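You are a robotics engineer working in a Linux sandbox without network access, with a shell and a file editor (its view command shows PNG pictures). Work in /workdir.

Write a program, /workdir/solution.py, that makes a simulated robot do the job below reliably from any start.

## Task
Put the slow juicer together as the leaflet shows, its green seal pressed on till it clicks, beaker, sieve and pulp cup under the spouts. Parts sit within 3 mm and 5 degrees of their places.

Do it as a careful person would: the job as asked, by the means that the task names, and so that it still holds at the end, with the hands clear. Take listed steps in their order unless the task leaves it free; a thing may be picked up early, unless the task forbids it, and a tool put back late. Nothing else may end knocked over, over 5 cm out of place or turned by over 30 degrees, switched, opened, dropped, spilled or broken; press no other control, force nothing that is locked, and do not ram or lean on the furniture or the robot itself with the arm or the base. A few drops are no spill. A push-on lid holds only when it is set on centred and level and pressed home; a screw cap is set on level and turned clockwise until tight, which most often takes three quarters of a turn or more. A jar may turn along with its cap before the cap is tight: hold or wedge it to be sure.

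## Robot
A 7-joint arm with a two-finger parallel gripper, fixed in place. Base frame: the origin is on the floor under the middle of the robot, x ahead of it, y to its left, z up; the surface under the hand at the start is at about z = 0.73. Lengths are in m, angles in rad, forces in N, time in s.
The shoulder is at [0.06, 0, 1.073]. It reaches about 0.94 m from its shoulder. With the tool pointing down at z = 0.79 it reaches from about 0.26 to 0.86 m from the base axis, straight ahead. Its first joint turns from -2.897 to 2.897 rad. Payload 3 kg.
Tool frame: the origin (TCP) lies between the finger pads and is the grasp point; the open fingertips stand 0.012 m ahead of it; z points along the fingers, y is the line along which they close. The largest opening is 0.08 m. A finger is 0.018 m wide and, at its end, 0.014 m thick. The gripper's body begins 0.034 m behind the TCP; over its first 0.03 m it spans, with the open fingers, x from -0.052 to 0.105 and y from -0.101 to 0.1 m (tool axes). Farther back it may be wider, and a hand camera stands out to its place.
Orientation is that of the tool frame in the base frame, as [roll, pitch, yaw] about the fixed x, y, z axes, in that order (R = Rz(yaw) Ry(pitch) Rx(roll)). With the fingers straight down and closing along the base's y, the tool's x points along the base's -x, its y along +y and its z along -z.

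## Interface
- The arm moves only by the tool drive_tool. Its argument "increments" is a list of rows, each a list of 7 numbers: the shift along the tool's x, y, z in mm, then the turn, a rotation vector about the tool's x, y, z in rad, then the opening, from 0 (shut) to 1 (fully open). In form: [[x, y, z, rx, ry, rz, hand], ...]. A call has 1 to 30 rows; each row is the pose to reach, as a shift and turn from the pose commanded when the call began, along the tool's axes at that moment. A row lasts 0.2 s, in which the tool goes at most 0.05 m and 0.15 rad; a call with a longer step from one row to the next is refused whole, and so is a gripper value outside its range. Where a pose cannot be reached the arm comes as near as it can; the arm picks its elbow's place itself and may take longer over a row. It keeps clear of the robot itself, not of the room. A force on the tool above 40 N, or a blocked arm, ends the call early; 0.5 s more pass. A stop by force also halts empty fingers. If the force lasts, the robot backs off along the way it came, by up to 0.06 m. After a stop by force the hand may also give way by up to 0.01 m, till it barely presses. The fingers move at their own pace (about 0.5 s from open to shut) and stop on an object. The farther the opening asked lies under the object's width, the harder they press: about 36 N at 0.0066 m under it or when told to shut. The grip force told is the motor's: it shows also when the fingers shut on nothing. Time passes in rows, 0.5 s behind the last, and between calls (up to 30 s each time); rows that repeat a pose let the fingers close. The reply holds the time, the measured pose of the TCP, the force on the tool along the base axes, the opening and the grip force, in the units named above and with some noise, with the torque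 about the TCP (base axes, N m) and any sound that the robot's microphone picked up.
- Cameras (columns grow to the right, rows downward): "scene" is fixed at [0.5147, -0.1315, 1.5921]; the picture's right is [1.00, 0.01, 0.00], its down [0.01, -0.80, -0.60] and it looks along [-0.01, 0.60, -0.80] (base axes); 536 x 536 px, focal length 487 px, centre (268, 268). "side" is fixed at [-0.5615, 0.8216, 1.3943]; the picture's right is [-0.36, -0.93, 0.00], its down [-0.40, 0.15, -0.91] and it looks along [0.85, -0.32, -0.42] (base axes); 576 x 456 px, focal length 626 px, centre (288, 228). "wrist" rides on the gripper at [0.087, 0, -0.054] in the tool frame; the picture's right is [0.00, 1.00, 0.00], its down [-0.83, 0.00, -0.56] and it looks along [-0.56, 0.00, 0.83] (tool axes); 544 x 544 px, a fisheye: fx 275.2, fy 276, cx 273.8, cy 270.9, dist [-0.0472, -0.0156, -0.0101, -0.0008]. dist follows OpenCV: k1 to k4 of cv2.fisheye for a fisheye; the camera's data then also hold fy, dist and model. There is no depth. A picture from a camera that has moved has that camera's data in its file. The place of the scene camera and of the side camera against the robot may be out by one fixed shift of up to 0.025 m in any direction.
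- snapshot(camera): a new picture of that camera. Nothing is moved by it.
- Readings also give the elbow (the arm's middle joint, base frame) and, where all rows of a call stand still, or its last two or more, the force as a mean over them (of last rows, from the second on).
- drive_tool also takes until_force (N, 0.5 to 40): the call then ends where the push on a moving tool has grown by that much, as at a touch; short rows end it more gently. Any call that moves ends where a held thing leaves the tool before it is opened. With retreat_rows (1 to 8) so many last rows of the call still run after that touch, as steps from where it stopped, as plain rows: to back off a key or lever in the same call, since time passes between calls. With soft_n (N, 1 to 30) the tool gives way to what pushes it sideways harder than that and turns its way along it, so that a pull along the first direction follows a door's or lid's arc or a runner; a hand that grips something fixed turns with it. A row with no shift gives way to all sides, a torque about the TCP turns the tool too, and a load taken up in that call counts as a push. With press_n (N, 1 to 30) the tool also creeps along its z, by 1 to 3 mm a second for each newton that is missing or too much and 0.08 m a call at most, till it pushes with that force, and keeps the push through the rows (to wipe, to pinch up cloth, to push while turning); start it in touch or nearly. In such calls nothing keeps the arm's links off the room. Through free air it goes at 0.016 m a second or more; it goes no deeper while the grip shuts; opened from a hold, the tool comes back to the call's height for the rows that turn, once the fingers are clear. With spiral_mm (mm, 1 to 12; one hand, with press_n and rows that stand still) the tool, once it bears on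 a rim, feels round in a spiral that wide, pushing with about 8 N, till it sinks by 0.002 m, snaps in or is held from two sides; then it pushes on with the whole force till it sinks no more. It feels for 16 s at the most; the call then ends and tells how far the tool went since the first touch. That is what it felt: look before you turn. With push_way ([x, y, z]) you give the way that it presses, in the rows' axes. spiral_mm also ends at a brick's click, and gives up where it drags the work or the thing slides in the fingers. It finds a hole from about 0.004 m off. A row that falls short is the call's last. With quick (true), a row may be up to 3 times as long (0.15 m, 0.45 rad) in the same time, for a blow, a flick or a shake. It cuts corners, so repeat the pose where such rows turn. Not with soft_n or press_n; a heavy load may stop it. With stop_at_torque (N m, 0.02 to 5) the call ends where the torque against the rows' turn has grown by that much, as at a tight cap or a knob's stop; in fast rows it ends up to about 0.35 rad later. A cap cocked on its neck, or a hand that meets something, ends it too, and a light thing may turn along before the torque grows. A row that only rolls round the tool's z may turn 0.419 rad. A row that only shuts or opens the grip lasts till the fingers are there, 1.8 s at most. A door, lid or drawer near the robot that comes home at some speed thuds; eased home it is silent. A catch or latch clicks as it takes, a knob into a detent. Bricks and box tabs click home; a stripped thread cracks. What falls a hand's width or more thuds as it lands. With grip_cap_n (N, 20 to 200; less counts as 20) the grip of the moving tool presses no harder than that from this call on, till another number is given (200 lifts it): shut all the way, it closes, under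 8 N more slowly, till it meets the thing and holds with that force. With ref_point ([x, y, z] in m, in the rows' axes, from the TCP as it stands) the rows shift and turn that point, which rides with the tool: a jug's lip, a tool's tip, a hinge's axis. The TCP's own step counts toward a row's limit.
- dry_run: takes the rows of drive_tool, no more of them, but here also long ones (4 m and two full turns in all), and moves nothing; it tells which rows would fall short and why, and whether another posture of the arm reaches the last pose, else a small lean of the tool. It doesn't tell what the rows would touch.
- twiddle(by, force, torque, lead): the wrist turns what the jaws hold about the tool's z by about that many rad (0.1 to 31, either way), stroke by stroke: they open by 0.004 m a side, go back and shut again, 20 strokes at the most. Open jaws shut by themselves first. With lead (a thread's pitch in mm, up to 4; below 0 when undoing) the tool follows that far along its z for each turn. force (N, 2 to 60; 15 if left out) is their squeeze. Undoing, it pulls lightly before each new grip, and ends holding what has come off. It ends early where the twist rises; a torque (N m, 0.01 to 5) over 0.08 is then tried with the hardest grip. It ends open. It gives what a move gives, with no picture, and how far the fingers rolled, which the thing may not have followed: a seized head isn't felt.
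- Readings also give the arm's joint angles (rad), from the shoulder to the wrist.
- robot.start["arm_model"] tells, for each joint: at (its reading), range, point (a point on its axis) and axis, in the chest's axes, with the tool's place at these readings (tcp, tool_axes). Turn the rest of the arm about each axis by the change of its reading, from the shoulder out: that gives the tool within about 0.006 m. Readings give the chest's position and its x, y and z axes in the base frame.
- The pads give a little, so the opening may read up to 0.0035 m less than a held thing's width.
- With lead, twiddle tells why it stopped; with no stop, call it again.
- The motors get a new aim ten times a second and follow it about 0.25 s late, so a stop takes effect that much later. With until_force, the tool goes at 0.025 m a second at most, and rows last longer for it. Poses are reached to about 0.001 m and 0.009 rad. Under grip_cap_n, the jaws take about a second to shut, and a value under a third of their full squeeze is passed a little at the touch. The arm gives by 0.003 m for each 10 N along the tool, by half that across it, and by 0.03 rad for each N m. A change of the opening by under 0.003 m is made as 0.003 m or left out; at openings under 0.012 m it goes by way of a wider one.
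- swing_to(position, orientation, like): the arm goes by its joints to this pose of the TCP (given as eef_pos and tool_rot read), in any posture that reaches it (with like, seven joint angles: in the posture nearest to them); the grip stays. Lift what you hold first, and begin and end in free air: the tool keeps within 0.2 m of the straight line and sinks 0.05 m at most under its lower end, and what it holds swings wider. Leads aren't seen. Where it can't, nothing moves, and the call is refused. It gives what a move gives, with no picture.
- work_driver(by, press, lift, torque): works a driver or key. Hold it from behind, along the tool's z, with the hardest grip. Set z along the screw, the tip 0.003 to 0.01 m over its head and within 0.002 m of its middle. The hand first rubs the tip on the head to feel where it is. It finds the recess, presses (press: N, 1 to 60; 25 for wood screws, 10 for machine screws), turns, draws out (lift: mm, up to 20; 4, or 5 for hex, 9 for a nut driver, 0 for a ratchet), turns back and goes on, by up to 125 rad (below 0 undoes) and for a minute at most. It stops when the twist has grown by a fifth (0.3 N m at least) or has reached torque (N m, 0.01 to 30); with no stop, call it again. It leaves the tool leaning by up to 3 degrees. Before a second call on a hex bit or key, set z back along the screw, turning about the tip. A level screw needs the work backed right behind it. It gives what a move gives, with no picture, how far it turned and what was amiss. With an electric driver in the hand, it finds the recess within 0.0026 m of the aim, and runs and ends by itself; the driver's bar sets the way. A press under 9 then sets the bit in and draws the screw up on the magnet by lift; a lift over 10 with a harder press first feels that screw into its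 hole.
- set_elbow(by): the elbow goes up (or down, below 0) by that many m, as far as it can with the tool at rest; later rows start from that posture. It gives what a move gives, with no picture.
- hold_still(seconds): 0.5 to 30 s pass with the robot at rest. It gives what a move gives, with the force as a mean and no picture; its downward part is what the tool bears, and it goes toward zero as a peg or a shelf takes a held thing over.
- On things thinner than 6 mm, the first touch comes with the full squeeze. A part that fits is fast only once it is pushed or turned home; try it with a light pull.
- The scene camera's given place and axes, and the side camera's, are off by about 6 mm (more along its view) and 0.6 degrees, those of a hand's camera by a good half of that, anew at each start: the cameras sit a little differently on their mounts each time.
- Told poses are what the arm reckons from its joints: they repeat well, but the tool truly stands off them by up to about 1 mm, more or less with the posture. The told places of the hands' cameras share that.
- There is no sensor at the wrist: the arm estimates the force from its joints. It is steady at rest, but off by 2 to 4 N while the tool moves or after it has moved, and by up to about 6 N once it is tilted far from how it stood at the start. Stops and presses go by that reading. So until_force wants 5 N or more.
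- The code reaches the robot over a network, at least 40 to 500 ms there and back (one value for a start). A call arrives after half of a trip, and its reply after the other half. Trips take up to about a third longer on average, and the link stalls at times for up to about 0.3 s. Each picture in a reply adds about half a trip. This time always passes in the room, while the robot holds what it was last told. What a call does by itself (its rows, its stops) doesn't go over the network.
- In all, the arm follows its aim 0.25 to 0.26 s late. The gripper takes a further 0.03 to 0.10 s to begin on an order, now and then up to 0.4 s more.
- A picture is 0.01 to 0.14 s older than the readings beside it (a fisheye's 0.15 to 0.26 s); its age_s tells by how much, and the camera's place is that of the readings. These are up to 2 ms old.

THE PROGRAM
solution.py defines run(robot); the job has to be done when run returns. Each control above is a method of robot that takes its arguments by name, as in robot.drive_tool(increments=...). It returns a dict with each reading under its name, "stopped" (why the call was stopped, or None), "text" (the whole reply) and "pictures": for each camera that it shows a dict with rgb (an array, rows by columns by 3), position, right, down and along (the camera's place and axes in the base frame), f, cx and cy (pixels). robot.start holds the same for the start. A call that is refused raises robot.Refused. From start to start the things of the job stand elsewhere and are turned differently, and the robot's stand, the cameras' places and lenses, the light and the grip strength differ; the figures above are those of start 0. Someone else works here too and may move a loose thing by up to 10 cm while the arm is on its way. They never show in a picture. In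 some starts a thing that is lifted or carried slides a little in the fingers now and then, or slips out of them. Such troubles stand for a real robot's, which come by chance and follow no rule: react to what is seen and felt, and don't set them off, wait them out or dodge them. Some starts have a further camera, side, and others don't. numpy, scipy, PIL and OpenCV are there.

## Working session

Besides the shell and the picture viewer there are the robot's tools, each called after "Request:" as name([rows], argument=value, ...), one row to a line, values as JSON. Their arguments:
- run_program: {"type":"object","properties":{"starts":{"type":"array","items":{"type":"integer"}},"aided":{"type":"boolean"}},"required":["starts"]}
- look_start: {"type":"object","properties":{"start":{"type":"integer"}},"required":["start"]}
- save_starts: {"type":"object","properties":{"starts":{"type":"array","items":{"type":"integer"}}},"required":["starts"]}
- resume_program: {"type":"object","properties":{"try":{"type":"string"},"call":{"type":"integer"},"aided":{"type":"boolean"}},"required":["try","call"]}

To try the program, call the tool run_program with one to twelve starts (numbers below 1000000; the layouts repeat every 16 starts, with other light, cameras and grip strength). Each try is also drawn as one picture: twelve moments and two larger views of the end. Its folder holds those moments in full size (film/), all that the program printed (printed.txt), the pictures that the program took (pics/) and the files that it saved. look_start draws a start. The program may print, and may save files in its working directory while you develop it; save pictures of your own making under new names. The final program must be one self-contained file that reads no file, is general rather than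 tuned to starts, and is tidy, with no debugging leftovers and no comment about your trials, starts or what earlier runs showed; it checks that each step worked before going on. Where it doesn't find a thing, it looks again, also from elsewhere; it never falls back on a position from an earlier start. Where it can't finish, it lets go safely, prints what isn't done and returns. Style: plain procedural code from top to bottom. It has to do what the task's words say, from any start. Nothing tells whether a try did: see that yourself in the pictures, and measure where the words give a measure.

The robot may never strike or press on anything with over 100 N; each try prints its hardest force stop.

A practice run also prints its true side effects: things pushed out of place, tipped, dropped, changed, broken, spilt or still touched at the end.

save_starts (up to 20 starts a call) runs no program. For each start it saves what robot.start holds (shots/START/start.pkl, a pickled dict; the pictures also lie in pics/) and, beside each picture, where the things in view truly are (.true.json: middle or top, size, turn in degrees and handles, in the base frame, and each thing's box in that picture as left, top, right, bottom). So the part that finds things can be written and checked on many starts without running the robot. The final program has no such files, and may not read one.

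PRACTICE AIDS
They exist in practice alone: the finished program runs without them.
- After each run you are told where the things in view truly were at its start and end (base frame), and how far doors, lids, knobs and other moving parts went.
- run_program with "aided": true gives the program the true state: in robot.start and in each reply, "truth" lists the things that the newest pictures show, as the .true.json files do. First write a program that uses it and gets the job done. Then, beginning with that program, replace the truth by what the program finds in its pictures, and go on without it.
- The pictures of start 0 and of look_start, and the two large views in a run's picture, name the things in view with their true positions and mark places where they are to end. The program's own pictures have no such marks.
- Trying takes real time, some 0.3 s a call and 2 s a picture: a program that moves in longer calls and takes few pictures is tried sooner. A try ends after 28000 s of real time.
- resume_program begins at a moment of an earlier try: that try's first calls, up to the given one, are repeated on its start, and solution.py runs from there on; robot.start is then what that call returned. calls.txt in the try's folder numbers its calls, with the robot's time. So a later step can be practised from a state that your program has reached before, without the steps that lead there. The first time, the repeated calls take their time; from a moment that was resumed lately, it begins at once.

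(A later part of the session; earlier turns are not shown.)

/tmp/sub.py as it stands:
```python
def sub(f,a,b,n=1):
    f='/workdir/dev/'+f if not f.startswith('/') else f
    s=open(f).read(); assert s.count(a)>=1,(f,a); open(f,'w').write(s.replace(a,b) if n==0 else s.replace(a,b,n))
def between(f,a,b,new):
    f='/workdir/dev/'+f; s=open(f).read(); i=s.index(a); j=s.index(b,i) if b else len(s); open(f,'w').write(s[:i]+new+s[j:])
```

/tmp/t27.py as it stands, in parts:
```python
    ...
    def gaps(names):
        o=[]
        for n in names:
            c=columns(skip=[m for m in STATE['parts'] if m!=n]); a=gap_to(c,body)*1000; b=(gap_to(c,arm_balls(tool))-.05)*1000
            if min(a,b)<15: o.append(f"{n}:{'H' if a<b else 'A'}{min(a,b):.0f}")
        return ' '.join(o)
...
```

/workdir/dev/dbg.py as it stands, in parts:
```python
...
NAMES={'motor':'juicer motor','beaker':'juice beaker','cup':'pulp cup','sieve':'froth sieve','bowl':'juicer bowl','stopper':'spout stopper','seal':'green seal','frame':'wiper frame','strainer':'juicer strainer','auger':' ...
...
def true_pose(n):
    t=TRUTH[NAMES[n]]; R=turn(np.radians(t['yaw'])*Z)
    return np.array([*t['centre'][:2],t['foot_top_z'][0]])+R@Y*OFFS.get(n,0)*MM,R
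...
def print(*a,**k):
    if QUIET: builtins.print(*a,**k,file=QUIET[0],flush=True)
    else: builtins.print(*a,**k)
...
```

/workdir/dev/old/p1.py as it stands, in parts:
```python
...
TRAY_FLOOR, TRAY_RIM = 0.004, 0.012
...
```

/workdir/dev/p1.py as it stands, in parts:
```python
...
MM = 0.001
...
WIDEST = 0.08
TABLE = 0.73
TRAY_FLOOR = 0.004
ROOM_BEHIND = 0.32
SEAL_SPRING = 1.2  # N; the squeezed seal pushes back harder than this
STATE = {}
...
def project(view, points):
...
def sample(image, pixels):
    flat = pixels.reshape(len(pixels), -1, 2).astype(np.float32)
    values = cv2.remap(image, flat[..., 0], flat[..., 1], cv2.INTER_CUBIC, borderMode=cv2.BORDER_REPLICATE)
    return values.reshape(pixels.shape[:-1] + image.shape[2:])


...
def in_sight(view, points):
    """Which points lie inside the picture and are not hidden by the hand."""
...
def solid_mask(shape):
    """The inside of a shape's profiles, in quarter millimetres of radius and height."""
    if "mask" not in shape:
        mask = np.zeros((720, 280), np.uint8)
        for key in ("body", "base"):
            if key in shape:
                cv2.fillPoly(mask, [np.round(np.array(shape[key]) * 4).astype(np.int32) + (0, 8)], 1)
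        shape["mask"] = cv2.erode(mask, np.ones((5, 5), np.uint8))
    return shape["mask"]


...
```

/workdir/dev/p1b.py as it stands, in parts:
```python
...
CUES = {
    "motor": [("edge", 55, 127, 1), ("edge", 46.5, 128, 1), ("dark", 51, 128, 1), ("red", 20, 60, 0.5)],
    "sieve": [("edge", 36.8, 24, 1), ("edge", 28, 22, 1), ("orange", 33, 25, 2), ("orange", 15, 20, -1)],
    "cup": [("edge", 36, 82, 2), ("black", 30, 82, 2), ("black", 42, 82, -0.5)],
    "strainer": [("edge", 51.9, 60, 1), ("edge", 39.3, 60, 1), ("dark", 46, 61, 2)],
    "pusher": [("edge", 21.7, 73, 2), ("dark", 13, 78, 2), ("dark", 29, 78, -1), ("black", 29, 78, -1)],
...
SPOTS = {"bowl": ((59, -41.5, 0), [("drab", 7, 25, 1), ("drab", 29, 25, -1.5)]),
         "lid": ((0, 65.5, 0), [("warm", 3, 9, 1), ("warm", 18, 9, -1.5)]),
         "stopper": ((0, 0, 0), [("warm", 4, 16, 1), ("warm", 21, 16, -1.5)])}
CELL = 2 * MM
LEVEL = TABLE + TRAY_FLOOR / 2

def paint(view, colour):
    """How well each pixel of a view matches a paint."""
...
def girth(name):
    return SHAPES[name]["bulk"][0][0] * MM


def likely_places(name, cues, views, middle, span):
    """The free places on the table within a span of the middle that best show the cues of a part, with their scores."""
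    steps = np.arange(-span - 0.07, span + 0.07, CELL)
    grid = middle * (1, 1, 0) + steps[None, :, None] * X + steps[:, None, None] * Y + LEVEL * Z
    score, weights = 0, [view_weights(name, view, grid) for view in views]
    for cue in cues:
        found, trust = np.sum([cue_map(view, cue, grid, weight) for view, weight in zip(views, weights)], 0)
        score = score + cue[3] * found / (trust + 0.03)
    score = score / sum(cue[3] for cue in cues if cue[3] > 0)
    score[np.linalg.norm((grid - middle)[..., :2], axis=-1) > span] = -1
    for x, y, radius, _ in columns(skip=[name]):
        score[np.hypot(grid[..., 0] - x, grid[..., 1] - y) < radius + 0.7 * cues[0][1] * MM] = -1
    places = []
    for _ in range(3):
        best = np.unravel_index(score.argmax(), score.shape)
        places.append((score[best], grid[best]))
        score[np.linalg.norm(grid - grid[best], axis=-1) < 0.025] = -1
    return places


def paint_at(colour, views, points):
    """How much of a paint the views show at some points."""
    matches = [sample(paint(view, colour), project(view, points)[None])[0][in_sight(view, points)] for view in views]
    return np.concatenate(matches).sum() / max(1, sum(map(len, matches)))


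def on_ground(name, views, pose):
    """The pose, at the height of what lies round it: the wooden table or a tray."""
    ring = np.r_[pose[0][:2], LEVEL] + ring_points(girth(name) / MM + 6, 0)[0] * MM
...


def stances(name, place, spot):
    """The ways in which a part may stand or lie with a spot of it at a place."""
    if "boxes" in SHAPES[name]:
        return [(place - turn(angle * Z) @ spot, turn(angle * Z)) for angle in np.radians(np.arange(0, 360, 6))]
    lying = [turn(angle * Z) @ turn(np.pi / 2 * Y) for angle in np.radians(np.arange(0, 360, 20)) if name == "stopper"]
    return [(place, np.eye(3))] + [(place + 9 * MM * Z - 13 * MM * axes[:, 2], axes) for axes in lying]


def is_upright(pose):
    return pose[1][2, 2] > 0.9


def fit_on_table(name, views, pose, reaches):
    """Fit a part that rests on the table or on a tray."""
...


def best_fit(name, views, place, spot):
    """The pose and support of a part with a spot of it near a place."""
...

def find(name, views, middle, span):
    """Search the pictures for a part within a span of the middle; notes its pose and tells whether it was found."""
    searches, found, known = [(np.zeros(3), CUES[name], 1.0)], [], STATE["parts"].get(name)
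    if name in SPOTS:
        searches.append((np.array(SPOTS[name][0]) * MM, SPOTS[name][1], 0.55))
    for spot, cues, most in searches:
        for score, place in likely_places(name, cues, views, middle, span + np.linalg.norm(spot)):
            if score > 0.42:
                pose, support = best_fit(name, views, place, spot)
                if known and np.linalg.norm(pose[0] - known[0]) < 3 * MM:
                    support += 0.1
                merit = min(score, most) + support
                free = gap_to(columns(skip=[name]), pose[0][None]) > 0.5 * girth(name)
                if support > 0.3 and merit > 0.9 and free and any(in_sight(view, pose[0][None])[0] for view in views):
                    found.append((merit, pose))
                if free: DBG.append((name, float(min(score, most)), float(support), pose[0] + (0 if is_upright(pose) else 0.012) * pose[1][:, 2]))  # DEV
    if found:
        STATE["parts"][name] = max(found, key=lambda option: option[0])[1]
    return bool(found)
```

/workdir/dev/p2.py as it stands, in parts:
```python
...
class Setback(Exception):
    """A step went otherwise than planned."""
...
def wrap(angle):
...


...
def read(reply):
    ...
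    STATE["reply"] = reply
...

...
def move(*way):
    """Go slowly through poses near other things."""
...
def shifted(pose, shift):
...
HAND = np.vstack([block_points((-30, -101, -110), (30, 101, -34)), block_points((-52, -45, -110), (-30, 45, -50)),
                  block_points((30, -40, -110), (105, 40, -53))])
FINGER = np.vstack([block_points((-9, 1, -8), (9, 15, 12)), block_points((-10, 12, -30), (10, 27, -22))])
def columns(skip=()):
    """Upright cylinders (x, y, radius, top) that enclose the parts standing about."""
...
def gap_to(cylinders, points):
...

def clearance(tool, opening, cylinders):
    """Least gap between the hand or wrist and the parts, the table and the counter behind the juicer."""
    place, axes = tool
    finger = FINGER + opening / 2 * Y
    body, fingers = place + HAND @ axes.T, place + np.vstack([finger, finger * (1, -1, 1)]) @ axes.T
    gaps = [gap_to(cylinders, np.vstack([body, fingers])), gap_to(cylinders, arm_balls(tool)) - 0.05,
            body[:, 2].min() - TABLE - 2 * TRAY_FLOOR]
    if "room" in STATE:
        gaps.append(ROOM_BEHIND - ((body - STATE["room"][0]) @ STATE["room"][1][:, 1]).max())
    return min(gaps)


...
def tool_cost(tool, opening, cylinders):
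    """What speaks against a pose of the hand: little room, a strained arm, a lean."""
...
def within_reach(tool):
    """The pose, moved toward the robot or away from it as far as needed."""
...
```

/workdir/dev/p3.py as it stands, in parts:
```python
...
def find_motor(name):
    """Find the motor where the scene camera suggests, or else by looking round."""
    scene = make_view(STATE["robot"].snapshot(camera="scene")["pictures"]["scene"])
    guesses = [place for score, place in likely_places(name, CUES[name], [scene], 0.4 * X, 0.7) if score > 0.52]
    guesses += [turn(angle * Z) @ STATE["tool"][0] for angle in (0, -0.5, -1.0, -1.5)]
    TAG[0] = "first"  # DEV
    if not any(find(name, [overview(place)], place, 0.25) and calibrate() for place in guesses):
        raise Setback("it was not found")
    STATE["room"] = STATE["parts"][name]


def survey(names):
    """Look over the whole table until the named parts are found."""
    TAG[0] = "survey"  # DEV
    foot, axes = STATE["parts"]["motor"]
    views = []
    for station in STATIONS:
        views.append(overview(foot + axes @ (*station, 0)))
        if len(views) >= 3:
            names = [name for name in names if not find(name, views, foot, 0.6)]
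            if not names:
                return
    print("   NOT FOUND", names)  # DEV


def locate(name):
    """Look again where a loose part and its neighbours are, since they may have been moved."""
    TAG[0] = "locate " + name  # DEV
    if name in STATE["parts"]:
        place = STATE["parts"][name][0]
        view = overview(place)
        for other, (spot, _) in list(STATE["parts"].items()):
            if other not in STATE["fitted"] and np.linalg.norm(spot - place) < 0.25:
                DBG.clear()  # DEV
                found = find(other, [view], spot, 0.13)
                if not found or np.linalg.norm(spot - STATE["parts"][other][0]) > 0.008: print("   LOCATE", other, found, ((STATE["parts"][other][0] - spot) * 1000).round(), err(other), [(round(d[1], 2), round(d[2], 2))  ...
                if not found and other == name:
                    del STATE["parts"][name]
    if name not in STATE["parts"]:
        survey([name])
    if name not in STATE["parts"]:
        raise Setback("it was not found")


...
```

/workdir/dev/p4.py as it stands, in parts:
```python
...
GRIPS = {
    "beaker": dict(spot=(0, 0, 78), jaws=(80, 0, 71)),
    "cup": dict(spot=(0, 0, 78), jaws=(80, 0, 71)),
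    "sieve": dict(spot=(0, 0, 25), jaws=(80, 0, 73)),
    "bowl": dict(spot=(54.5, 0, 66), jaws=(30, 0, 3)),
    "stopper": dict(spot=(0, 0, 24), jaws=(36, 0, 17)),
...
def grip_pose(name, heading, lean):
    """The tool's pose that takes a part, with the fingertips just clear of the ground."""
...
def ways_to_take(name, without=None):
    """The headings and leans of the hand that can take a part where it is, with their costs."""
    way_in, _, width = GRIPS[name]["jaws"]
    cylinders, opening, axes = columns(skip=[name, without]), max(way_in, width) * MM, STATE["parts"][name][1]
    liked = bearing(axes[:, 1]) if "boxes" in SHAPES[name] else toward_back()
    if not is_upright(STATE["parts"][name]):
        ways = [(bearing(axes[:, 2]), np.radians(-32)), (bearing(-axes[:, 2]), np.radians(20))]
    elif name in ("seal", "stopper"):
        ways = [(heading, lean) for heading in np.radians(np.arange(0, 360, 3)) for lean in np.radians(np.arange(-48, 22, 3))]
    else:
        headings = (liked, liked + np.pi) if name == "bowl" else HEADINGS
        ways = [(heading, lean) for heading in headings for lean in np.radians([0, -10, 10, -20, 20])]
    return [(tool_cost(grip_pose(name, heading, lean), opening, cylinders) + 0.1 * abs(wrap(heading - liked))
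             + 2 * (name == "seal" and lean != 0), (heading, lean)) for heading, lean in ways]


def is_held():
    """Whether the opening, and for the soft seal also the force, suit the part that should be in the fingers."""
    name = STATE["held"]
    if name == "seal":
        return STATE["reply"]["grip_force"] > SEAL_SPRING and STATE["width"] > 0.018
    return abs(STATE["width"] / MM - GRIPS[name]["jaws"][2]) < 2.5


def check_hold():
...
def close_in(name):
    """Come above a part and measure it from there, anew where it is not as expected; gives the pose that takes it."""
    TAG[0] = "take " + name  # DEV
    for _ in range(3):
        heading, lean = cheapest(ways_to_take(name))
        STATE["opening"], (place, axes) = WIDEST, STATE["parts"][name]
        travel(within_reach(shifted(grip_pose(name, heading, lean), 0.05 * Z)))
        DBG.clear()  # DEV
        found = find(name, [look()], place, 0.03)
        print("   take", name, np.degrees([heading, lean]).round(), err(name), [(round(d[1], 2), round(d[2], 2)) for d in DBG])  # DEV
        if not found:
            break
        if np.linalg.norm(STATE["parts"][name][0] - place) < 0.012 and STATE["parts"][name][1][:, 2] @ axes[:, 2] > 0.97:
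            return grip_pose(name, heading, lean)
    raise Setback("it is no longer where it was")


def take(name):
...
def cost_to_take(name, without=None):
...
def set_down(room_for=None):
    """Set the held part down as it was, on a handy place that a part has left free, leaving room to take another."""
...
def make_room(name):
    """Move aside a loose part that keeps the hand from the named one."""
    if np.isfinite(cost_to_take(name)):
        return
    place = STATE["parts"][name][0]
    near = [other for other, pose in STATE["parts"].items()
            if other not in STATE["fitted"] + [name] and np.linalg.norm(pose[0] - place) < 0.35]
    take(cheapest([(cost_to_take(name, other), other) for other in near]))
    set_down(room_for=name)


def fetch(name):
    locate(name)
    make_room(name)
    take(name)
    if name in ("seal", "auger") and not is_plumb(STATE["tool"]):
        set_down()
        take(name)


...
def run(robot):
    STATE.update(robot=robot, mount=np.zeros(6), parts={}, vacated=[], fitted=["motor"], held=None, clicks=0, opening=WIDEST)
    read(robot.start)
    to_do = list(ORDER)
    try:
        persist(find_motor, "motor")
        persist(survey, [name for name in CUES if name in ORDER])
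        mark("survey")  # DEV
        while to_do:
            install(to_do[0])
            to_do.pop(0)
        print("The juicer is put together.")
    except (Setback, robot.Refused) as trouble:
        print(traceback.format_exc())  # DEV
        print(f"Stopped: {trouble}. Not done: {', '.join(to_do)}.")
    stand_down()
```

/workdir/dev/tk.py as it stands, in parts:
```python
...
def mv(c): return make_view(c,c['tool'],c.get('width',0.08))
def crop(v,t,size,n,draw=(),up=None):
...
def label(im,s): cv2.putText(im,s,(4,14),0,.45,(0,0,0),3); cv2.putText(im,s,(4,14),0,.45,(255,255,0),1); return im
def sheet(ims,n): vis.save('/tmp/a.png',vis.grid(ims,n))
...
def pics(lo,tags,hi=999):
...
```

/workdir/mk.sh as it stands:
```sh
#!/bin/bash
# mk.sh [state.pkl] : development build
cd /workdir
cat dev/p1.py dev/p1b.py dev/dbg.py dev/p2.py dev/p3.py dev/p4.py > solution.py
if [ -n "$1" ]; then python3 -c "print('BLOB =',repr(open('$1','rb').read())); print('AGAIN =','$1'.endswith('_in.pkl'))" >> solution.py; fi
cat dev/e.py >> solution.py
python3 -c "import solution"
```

View /tmp/a.png

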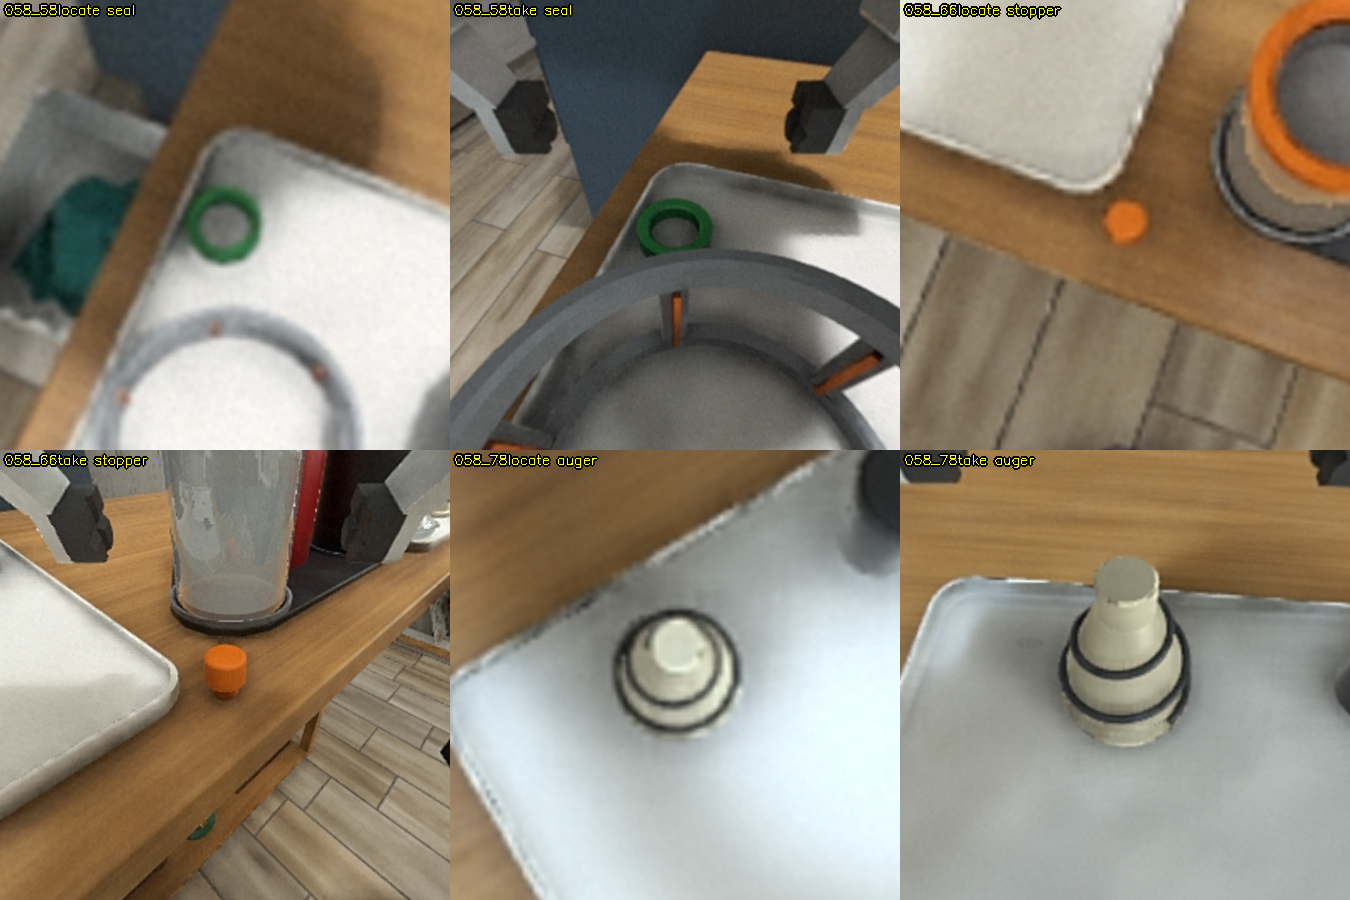

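```bash
cd /workdir; cat > /tmp/t32.py <<'E'
exec(open('/workdir/dev/tk.py').read())
sets={}
for r,c in pics(48,["survey"]):
    sets.setdefault(r,[]).append(c)
    if len(sets[r])==3:
        vs=[mv(q) for q in sets[r]]; foot,axes=c['parts']['motor']
        D=np.arange(0.10,0.42,0.01)
        sh=[paint_at('wood',vs,foot+np.linspace((-.15,d,0),(.15,d,0),30)@axes.T) for d in D]
        print(r,' '.join(f'{int(s*9.99)}' for s in sh), round(D[np.argmax(np.array(sh)<0.4*np.median(sh[:8]))],2))
E
python3 /tmp/t32.py
```

```text
048_32 5 6 7 7 8 8 8 9 9 9 9 9 8 8 8 9 9 9 9 9 9 9 9 3 0 0 0 0 0 0 0 0 0.34
048_37 5 6 7 7 8 8 8 9 9 9 9 9 9 9 9 9 9 9 9 9 9 9 9 3 0 0 0 0 0 0 0 0 0.33
048_40 5 6 7 7 8 8 8 9 9 9 9 9 9 9 9 9 9 9 9 9 9 9 9 3 0 0 0 0 0 0 0 0 0.34
048_43 5 5 7 7 7 8 8 8 9 9 9 9 9 9 9 9 9 9 9 9 9 9 9 4 0 0 0 0 0 0 0 0 0.34
053_32 5 6 7 7 8 8 8 9 9 9 9 9 8 8 8 9 9 9 9 9 9 9 9 2 0 0 0 0 0 0 0 0 0.33
053_34 5 6 7 8 8 8 8 9 9 9 9 9 9 9 9 9 9 9 9 9 9 9 9 0 0 0 0 0 0 0 0 0 0.33
053_37 5 6 7 7 8 8 8 9 9 9 9 9 9 9 9 9 9 9 9 9 9 9 9 3 0 0 0 0 0 0 0 0 0.34
053_39 5 6 7 7 8 8 8 9 9 9 9 9 9 9 9 9 9 9 9 9 9 9 9 3 0 0 0 0 0 0 0 0 0.34
053_40 5 6 7 7 8 8 8 9 9 9 9 9 9 9 9 9 9 9 9 9 9 9 9 4 0 0 0 0 0 0 0 0 0.34
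053_43 5 5 7 7 7 8 8 8 9 9 9 9 9 9 9 9 9 9 9 9 9 9 9 3 0 0 0 0 0 0 0 0 0.34
053_44 6 7 8 8 8 8 8 9 9 9 9 9 9 9 9 0 0 0 0 0 0 0 0 0 0 0 0 0 0 1 8 9 0.25
053_46 5 6 7 7 8 8 8 9 9 9 9 9 9 9 9 9 9 9 9 9 9 9 9 6 0 0 0 0 0 0 0 0 0.34
057_32 5 6 7 7 8 8 8 9 9 9 9 9 8 8 8 9 9 9 9 9 9 9 9 3 0 0 0 0 0 0 0 0 0.34
057_40 5 6 7 7 8 8 8 9 9 9 9 9 9 9 9 9 9 9 9 9 9 9 9 5 0 0 0 0 0 0 0 0 0.34
057_43 5 5 7 7 7 8 8 8 9 9 9 9 9 9 9 9 9 9 9 9 9 9 9 2 0 0 0 0 0 0 0 0 0.33
057_44 5 6 7 7 8 8 8 9 9 9 9 9 9 9 9 9 9 9 9 9 9 9 9 4 0 0 0 0 0 0 0 0 0.34
057_49 5 6 7 7 8 8 8 9 9 9 9 9 9 9 9 9 9 9 9 9 9 9 9 7 0 0 0 0 0 0 0 0 0.34
057_51 5 6 7 7 8 8 8 9 9 9 9 9 9 9 9 9 9 9 9 9 9 9 9 8 0 0 0 0 0 0 0 0 0.34
057_52 5 6 7 7 8 8 8 9 9 9 9 9 9 9 9 9 9 9 9 9 9 9 9 4 0 0 0 0 0 0 0 0 0.34
057_54 5 6 7 7 8 8 8 9 9 9 9 9 9 9 9 9 9 9 9 9 9 9 9 1 0 0 0 0 0 0 0 0 0.33
058_56 5 5 6 7 7 7 7 8 8 8 8 8 8 7 8 8 8 8 8 8 8 8 8 6 0 0 0 0 0 0 0 0 0.34
058_57 5 6 7 8 8 8 8 9 9 9 9 9 9 9 9 9 9 9 9 9 9 9 9 7 0 0 0 0 0 0 0 0 0.34
058_58 5 5 7 7 8 8 8 8 9 9 9 9 9 9 9 9 9 9 9 9 9 9 9 7 0 0 0 0 0 0 0 0 0.34
058_63 5 6 7 7 8 8 8 9 9 9 9 9 9 9 9 9 9 9 9 9 9 9 9 4 0 0 0 0 0 0 0 0 0.34
058_64 5 6 7 7 8 8 8 9 9 9 9 9 8 8 8 8 9 9 9 9 9 9 9 4 0 0 0 0 0 0 0 0 0.34
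058_66 5 6 7 8 8 8 8 8 9 9 9 9 9 9 9 9 9 9 9 9 9 9 9 9 9 9 9 9 9 9 9 9 0.1
058_69 5 6 7 7 8 8 8 9 9 9 9 9 9 9 9 9 9 9 9 9 9 9 9 5 0 0 0 0 0 0 0 0 0.34
058_71 5 6 7 7 8 8 8 9 9 9 9 9 9 9 9 9 9 9 9 9 9 9 9 6 0 0 0 0 0 0 0 0 0.34
058_75 5 6 7 7 8 8 8 9 9 9 9 9 9 9 9 9 9 9 9 9 9 9 9 4 0 0 0 0 0 0 0 0 0.34
058_76 5 6 7 7 8 8 8 9 9 9 9 9 9 9 9 9 9 9 9 9 9 9 9 5 0 0 0 0 0 0 0 0 0.34
058_77 5 6 7 8 8 8 8 9 9 9 9 9 9 9 9 9 9 9 9 9 9 9 9 2 0 0 0 0 0 0 0 0 0.33
058_78 5 6 7 7 8 8 8 9 9 9 9 9 9 9 9 9 9 9 9 9 9 9 9 5 0 0 0 0 0 0 0 0 0.34
```

```bash
cd /workdir; python3 - <<'E'
exec(open('/tmp/sub.py').read())
# level grid helper, rims, back edge
sub('p1b.py','''def likely_places(name, cues, views, middle, span):
    """The free places on the table within a span of the middle that best show the cues of a part, with their scores."""
    steps = np.arange(-span - 0.07, span + 0.07, CELL)
    grid = middle * (1, 1, 0) + steps[None, :, None] * X + steps[:, None, None] * Y + LEVEL * Z
''','''def level_grid(middle, span, height):
    steps = np.arange(-span, span, CELL)
    return middle * (1, 1, 0) + steps[None, :, None] * X + steps[:, None, None] * Y + height * Z


def likely_places(name, cues, views, middle, span):
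    """The free places on the table within a span of the middle that best show the cues of a part, with their scores."""
    grid = level_grid(middle, span + 0.07, LEVEL)
''')
sub('p1b.py','''def stances(name, place, spot):''','''def tray_rims(name, view):
    """Thin cylinders along the rims of the trays next to a part; they run where the wood ends."""
    place = STATE["parts"][name][0]
    grid = level_grid(place, 0.06, TRAY_TOP - 4 * MM)
    wood = (sample(paint(view, "wood"), project(view, grid)) > 0.4).astype(np.uint8)
    wood = cv2.morphologyEx(wood, cv2.MORPH_OPEN, np.ones((4, 4), np.uint8))
    border = cv2.dilate(wood, cv2.getStructuringElement(cv2.MORPH_ELLIPSE, (7, 7))) > wood
    points = grid[border & (np.linalg.norm((grid - place)[..., :2], axis=-1) > girth(name) + 9 * MM)]
    return np.array([(x, y, MM, TRAY_TOP) for x, y, _ in points]).reshape(-1, 4)


def back_edge(views):
    """A point on the table's back edge, behind which a counter rises, and the direction toward it."""
    foot, axes = STATE["parts"]["motor"]
    for depth in np.arange(0.15, 0.5, 0.005):
        if paint_at("wood", views, foot + np.linspace((-0.15, depth, 0), (0.15, depth, 0), 30) @ axes.T) < 0.15:
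            break
    return foot + depth * axes[:, 1], axes[:, 1]


def stances(name, place, spot):''')
sub('p1.py','ROOM_BEHIND = 0.32\n','TRAY_TOP = TABLE + 0.012\n')
sub('p2.py','''    if "room" in STATE:
        gaps.append(ROOM_BEHIND - ((body - STATE["room"][0]) @ STATE["room"][1][:, 1]).max())''','''    if "edge" in STATE:
        gaps.append(((STATE["edge"][0] - body) @ STATE["edge"][1]).min() - 0.015)''')
sub('p3.py','''    STATE["room"] = STATE["parts"][name]
''','')
sub('p3.py','''        if len(views) >= 3:
''','''        if len(views) == 3 and "edge" not in STATE:
            STATE["edge"] = back_edge(views)
            print("   edge", (STATE["edge"][0] - foot) @ axes)  # DEV
        if len(views) >= 3:
''')
E
cat > /tmp/t33.py <<'E'
exec(open('/workdir/dev/tk.py').read())
ims=[];seen=set()
for r,c in pics(57,["locate seal","locate stopper"],58):
    n=c['name'].split()[1]
    if (r,n) in seen or NAMES[n] not in TRUTH: continue
    seen.add((r,n)); v=mv(c)
    if not find(n,[v],true_pose(n)[0],.05): continue
    rims=tray_rims(n,v); p=STATE['parts'][n][0]
    ims.append(label(crop(v,p+.008*Z,.13,220,[np.c_[rims[:,:2],np.full(len(rims),.738)]]),r+f' {len(rims)}'))
sheet(ims,8)
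E
python3 /tmp/t33.py
```

```text
(no output)
```

View /tmp/a.png

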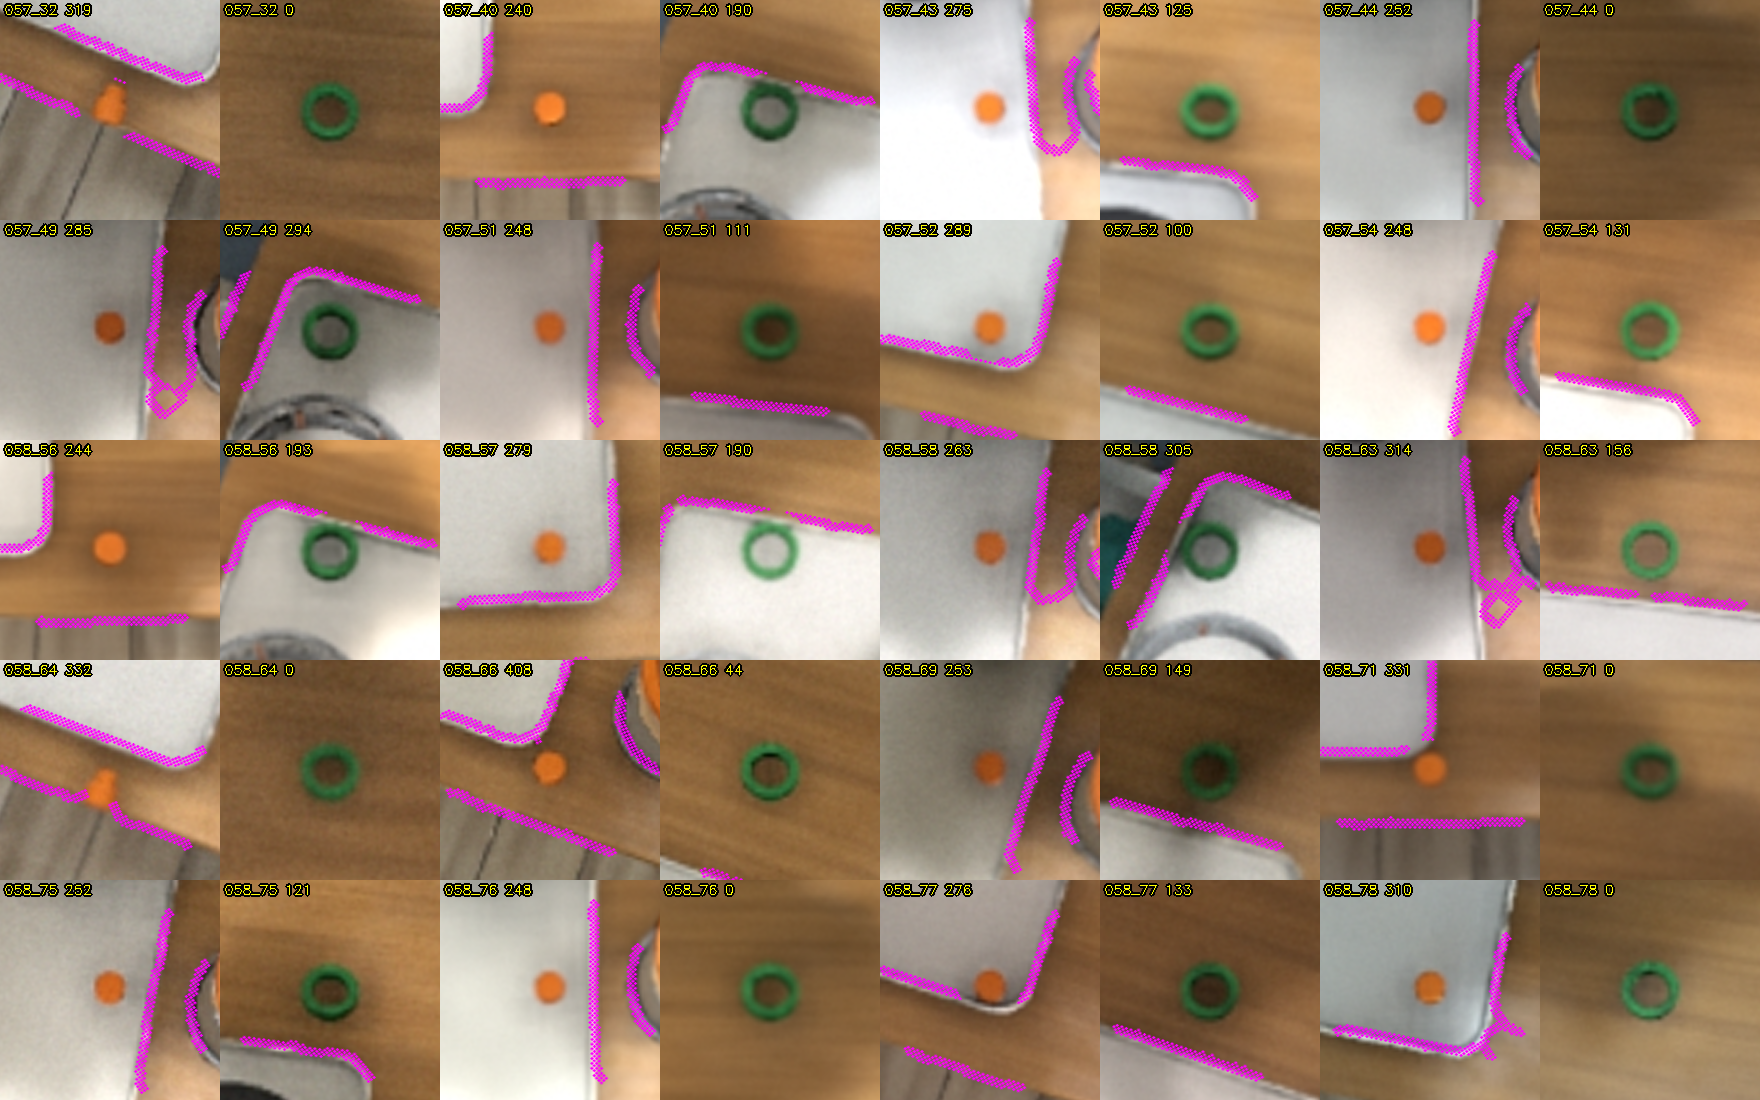

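```bash
cd /workdir; python3 - <<'E'
exec(open('/tmp/sub.py').read())
sub('p1b.py','np.ones((4, 4), np.uint8)','np.ones((5, 5), np.uint8)')
between('p1b.py','def find(name, views, middle, span):',None,'''def candidates(name, views, middle, span):
    """Places worth a fit: their score, the place, and the spot of the part that would be there."""
    found = [(score, place, np.zeros(3)) for score, place in likely_places(name, CUES[name], views, middle, span)]
    if name in SPOTS:
        spot, cues = np.array(SPOTS[name][0]) * MM, SPOTS[name][1]
        found += [(min(score, 0.55), place, spot)
                  for score, place in likely_places(name, cues, views, middle, span + np.linalg.norm(spot))]
    return [candidate for candidate in found if candidate[0] > LEAST_SCORE]


def find(name, views, middle, span):
    """Search the pictures for a part within a span of the middle; notes its pose and tells whether it was found."""
    known, found = STATE["parts"].get(name), []
    fits = [(score, *best_fit(name, views, place, spot)) for score, place, spot in candidates(name, views, middle, span)]
    if known and is_upright(known):
        fits.append((LEAST_SCORE, *fit_on_table(name, views, on_ground(name, views, known), (6, 4, 3, 2, 2))))
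    for score, pose, support in fits:
        if known and np.linalg.norm(pose[0] - known[0]) < 3 * MM:
            support += 0.1
        free = gap_to(columns(skip=[name]), pose[0][None]) > 0.5 * girth(name)
        if support > 0.3 and score + support > 0.9 and free and any(in_sight(view, pose[0][None])[0] for view in views):
            found.append((score + support, pose))
        if free: DBG.append((name, float(score), float(support), pose[0] + (0 if is_upright(pose) else 0.012) * pose[1][:, 2]))  # DEV
    if found:
        STATE["parts"][name] = max(found, key=lambda option: option[0])[1]
    return bool(found)
''')
sub('p1b.py','CELL = 2 * MM\n','LEAST_SCORE = 0.42\nCELL = 2 * MM\n')
sub('p2.py','''def clearance(tool, opening, cylinders):
    """Least gap between the hand or wrist and the parts, the table and the counter behind the juicer."""
    place, axes = tool
    finger = FINGER + opening / 2 * Y
    body, fingers = place + HAND @ axes.T, place + np.vstack([finger, finger * (1, -1, 1)]) @ axes.T
    gaps = [gap_to(cylinders, np.vstack([body, fingers])), gap_to''','''def finger_points(tool, opening):
    finger = FINGER + opening / 2 * Y
    return tool[0] + np.vstack([finger, finger * (1, -1, 1)]) @ tool[1].T


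def clearance(tool, opening, cylinders):
    """Least gap between the hand or wrist and the parts, the table and the counter behind the juicer."""
    body = tool[0] + HAND @ tool[1].T
    gaps = [gap_to(cylinders, np.vstack([body, finger_points(tool, opening)])), gap_to''')
sub('p3.py','''                if not found and other == name:
                    del STATE["parts"][name]
''','''                if other == name and found:
                    STATE["rims"] = tray_rims(name, view)
                elif other == name:
                    del STATE["parts"][name]
''')
between('p4.py','    return [(tool_cost(grip_pose(name, heading, lean)','def is_held','''    options = []
    for heading, lean in ways:
        tool = grip_pose(name, heading, lean)
        cost = tool_cost(tool, opening, cylinders)
        if np.isfinite(cost):
            cost += 0.1 * abs(wrap(heading - liked)) + 2 * (name == "seal" and lean != 0)
            cost += 6 * np.clip(1 - gap_to(STATE["rims"], finger_points(tool, opening)) / (6 * MM), 0, 1)
            cost += sum(np.cos(heading - failed) ** 8 for failed in STATE["failed headings"])
        options.append((cost, (heading, lean)))
    return options


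''')
sub('p4.py','''        if not found:
            break
        if np.linalg.norm(STATE["parts"][name][0] - place) < 0.012 and STATE["parts"][name][1][:, 2] @ axes[:, 2] > 0.97:
            return grip_pose(name, heading, lean)
''','''        if not found or np.linalg.norm(STATE["parts"][name][0] - place) < 0.012 and STATE["parts"][name][1][:, 2] @ axes[:, 2] > 0.97:
            STATE["tried"].append(heading)
            if found:
                return grip_pose(name, heading, lean)
            break
''')
E
grep -n "def close_in" -A32 dev/p4.py
```

```text
84:def close_in(name):
85-    """Come above a part and measure it from there, anew where it is not as expected; gives the pose that takes it."""
86-    TAG[0] = "take " + name  # DEV
87-    for _ in range(3):
88-        heading, lean = cheapest(ways_to_take(name))
89-        STATE["opening"], (place, axes) = WIDEST, STATE["parts"][name]
90-        travel(within_reach(shifted(grip_pose(name, heading, lean), 0.05 * Z)))
91-        DBG.clear()  # DEV
92-        found = find(name, [look()], place, 0.03)
93-        print("   take", name, np.degrees([heading, lean]).round(), err(name), [(round(d[1], 2), round(d[2], 2)) for d in DBG])  # DEV
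94-        if not found or np.linalg.norm(STATE["parts"][name][0] - place) < 0.012 and STATE["parts"][name][1][:, 2] @ axes[:, 2] > 0.97:
95-            STATE["tried"].append(heading)
96-            if found:
97-                return grip_pose(name, heading, lean)
98-            break
99-    raise Setback("it is no longer where it was")
100-
101-
102-def take(name):
103-    way_in, asked, _ = np.array(GRIPS[name]["jaws"]) * MM
104-    tool = close_in(name)
105-    STATE["opening"] = way_in
106-    settle(shifted(tool, 0.025 * Z), within=0.5 * MM)
107-    move(tool)
108-    set_jaws(asked, 200 if name == "auger" else 30)
109-    st("gripped " + name)  # DEV
110-    pose = STATE["parts"].pop(name)
111-    STATE["vacated"].append((footing(name), ground_under(name, pose)))
112-    STATE["held"], STATE["stance"], STATE["grip"] = name, pose, compose(inverse(STATE["tool"]), pose)
113-    check_hold()
114-    move(within_reach(shifted(STATE["tool"], 0.03 * Z)))
115-    check_hold()
116-
```

```bash
cd /workdir; python3 - <<'E'
exec(open('/tmp/sub.py').read())
between('p4.py','        if not found or np.linalg.norm(STATE["parts"][name][0] - place) < 0.012','def take','''        now = STATE["parts"][name]
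        if np.linalg.norm(now[0] - place) < 0.012 and now[1][:, 2] @ axes[:, 2] > 0.97:
            STATE["tried"].append(heading)
            if not found:
                raise Setback("it is no longer where it was")
            return grip_pose(name, heading, lean)
    raise Setback("the looks at it do not agree")


''')
sub('p4.py','''np.cos(heading - failed) ** 8 for failed in STATE["failed headings"])''','''np.cos(heading - tried) ** 8 for tried in STATE["tried"])''')
sub('p4.py','''    move(within_reach(shifted(STATE["tool"], 0.03 * Z)))
    check_hold()
''','''    move(within_reach(shifted(STATE["tool"], 0.03 * Z)))
    check_hold()
    STATE["tried"] = []
''')
sub('p4.py','''    STATE.update(robot=robot, mount=np.zeros(6), parts={}, vacated=[], fitted=["motor"], held=None, clicks=0, opening=WIDEST)
''','''    STATE.update(robot=robot, mount=np.zeros(6), parts={}, rims=np.zeros((0, 4)), vacated=[], fitted=["motor"], tried=[],
                 held=None, clicks=0, opening=WIDEST)
''')
sub('dbg.py','vacated=[], fitted','vacated=[], rims=np.zeros((0,4)), tried=[], fitted')
E
./mk.sh; cat > /tmp/t34.py <<'E'
exec(open('/workdir/dev/tk.py').read())
import time
seen=set()
for r,c in pics(57,["locate seal","locate stopper"],58):
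    n=c['name'].split()[1]
    if (r,n) in seen or NAMES[n] not in TRUTH: continue
    seen.add((r,n)); v=mv(c)
    if not find(n,[v],true_pose(n)[0],.05): continue
    m=STATE['parts']['motor']; STATE['edge']=(m[0]+(0.335 if r!='058_66' else .43)*m[1][:,1],m[1][:,1])
    out=[]
    for rims in (np.zeros((0,4)),tray_rims(n,v)):
        STATE['rims']=rims; t0=time.time(); o=min(ways_to_take(n),key=lambda x:x[0]); dt=time.time()-t0
        tool=grip_pose(n,*o[1]); g=gap_to(tray_rims(n,v),finger_points(tool,GRIPS[n]['jaws'][0]*MM))
        out.append(f"{np.degrees(o[1]).round()} cost {o[0]:.1f} rimgap {min(g*1000,99):.1f}")
    if out[0].split('cost')[0]!=out[1].split('cost')[0] or 'inf' in out[0]: print(r,n,' -> '.join(out),f'{dt:.1f}s')
E
python3 /tmp/t34.py
```

```text
057_32 stopper [45.  0.] cost 0.0 rimgap -0.0 -> [222. -33.] cost 2.0 rimgap 6.2 3.3s
057_40 stopper [45.  0.] cost 0.0 rimgap 4.3 -> [60.  0.] cost 0.0 rimgap 6.7 2.6s
057_40 seal [231.  -6.] cost 4.3 rimgap 2.1 -> [228.  -3.] cost 6.0 rimgap 4.4 0.8s
057_43 stopper [189. -42.] cost 2.8 rimgap 1.1 -> [183. -30.] cost 6.9 rimgap 3.2 1.6s
057_43 seal [  0. -48.] cost inf rimgap 3.4 -> [  0. -48.] cost inf rimgap 3.4 0.3s
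057_49 stopper [192. -39.] cost 2.9 rimgap 1.0 -> [189. -42.] cost 7.8 rimgap 1.1 1.6s
057_49 seal [45.  0.] cost 2.2 rimgap 0.1 -> [48.  0.] cost 7.9 rimgap 0.3 1.0s
057_54 seal [171.   0.] cost 0.2 rimgap 0.6 -> [186.   0.] cost 0.2 rimgap 7.0 1.7s
058_56 stopper [45.  0.] cost 0.0 rimgap 2.8 -> [63.  0.] cost 0.0 rimgap 6.0 2.6s
058_56 seal [231.  -6.] cost 4.3 rimgap 2.1 -> [45.  3.] cost 4.7 rimgap 6.1 0.8s
058_57 stopper [45.  0.] cost 0.0 rimgap 4.0 -> [ 81. -12.] cost 1.2 rimgap 5.9 2.8s
058_57 seal [51.  0.] cost 0.6 rimgap 3.3 -> [48.  0.] cost 2.2 rimgap 5.1 1.5s
058_63 stopper [189. -42.] cost 2.8 rimgap 1.1 -> [183. -30.] cost 6.9 rimgap 3.2 1.7s
058_63 seal [24.  0.] cost 0.1 rimgap 5.6 -> [207.   0.] cost 0.3 rimgap 7.4 2.0s
058_66 stopper [ 0. 18.] cost 1.2 rimgap 0.3 -> [231. -48.] cost 5.7 rimgap 3.8 2.1s
058_71 stopper [45.  0.] cost 0.0 rimgap -0.0 -> [75.  0.] cost 0.1 rimgap 6.0 3.5s
058_75 stopper [192. -39.] cost 2.8 rimgap 1.0 -> [189. -42.] cost 7.8 rimgap 1.1 1.7s
058_75 seal [  0. -48.] cost inf rimgap 3.4 -> [  0. -48.] cost inf rimgap 3.4 0.3s
058_77 stopper [45.  0.] cost 0.0 rimgap 4.0 -> [345.   0.] cost 0.1 rimgap 6.8 2.9s
058_78 stopper [45.  0.] cost 0.0 rimgap 4.0 -> [12.  0.] cost 0.5 rimgap 5.5 3.0s
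```

```bash
cd /workdir; python3 - <<'E'
exec(open('/tmp/sub.py').read())
sub('p1b.py','grid = level_grid(place, 0.06, TRAY_TOP - 4 * MM)','grid = level_grid(place, 0.06, TABLE + TRAY_RIM)')
sub('p1b.py','(x, y, MM, TRAY_TOP) for x, y, _ in points','(x, y, MM, z) for x, y, z in points')
sub('p1.py','TRAY_TOP = TABLE + 0.012\n','TRAY_RIM = 0.008\n')
sub('p4.py','finger_points(tool, opening)) / (6 * MM), 0, 1)','finger_points(tool, opening)) / (5 * MM), 0, 1)')
between('p4.py','    if np.isfinite(cost_to_take(name)):','def fetch','''    place, cost = STATE["parts"][name][0], cost_to_take(name)
    near = [other for other, pose in STATE["parts"].items()
            if cost > 6 and other not in STATE["fitted"] + [name] and np.linalg.norm(pose[0] - place) < 0.35]
    cost_without, other = min(((cost_to_take(name, other), other) for other in near), default=(cost, None))
    if cost_without < cost - 3:
        print("   make room", other, cost, cost_without)  # DEV
        take(other)
        set_down(room_for=name)


''')
E
./mk.sh; sed -i "s/if out\[0\].split.*: print/if o[0]>4 or out[0].split('cost')[0]!=out[1].split('cost')[0]: print/; s/f'{dt:.1f}s')/[(k,round(cost_to_take(n,k),1)) for k in ('frame','strainer') if o[0]>6])/" /tmp/t34.py; python3 /tmp/t34.py
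```

```text
057_32 stopper [45.  0.] cost 0.0 rimgap 4.0 -> [45. -6.] cost 0.3 rimgap 5.0 []
057_32 seal [180. -33.] cost 4.3 rimgap 99.0 -> [180. -33.] cost 4.3 rimgap 99.0 []
057_40 stopper [45.  0.] cost 0.0 rimgap 4.3 -> [57.  0.] cost 0.0 rimgap 5.5 []
057_40 seal [231.  -6.] cost 4.3 rimgap 2.1 -> [228.  -3.] cost 5.1 rimgap 4.4 []
057_43 seal [  0. -48.] cost inf rimgap 7.4 -> [  0. -48.] cost inf rimgap 7.4 [('frame', inf), ('strainer', np.float64(7.6))]
057_49 seal [45.  0.] cost 2.2 rimgap 0.1 -> [48.  0.] cost 7.9 rimgap 0.3 [('frame', np.float64(7.6)), ('strainer', np.float64(7.9))]
057_52 seal [252. -36.] cost 5.2 rimgap 20.9 -> [252. -36.] cost 5.2 rimgap 20.9 []
057_54 seal [171.   0.] cost 0.2 rimgap 0.6 -> [183.   0.] cost 0.2 rimgap 5.7 []
058_56 stopper [45.  0.] cost 0.0 rimgap 4.0 -> [60.  0.] cost 0.0 rimgap 5.0 []
058_56 seal [231.  -6.] cost 4.3 rimgap 2.1 -> [225.  -6.] cost 4.6 rimgap 5.7 []
058_57 seal [51.  0.] cost 0.6 rimgap 3.3 -> [48.  0.] cost 1.3 rimgap 5.1 []
058_58 seal [51.  0.] cost 0.6 rimgap 1.5 -> [51.  0.] cost 4.7 rimgap 1.5 []
058_64 stopper [45. 20.] cost 1.0 rimgap -0.3 -> [45. 20.] cost 7.0 rimgap -0.3 [('frame', np.float64(7.0)), ('strainer', np.float64(7.0))]
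058_64 seal [ 3. 21.] cost 4.3 rimgap 99.0 -> [ 3. 21.] cost 4.3 rimgap 99.0 []
058_66 stopper [ 0. 18.] cost 1.2 rimgap 1.8 -> [234. -39.] cost 3.3 rimgap 6.7 []
058_71 stopper [45.  0.] cost 0.0 rimgap 4.0 -> [72.  0.] cost 0.0 rimgap 5.4 []
058_71 seal [237. -36.] cost 5.4 rimgap 99.0 -> [237. -36.] cost 5.4 rimgap 99.0 []
058_75 seal [  0. -48.] cost inf rimgap 7.4 -> [  0. -48.] cost inf rimgap 7.4 [('frame', inf), ('strainer', np.float64(8.1))]
```

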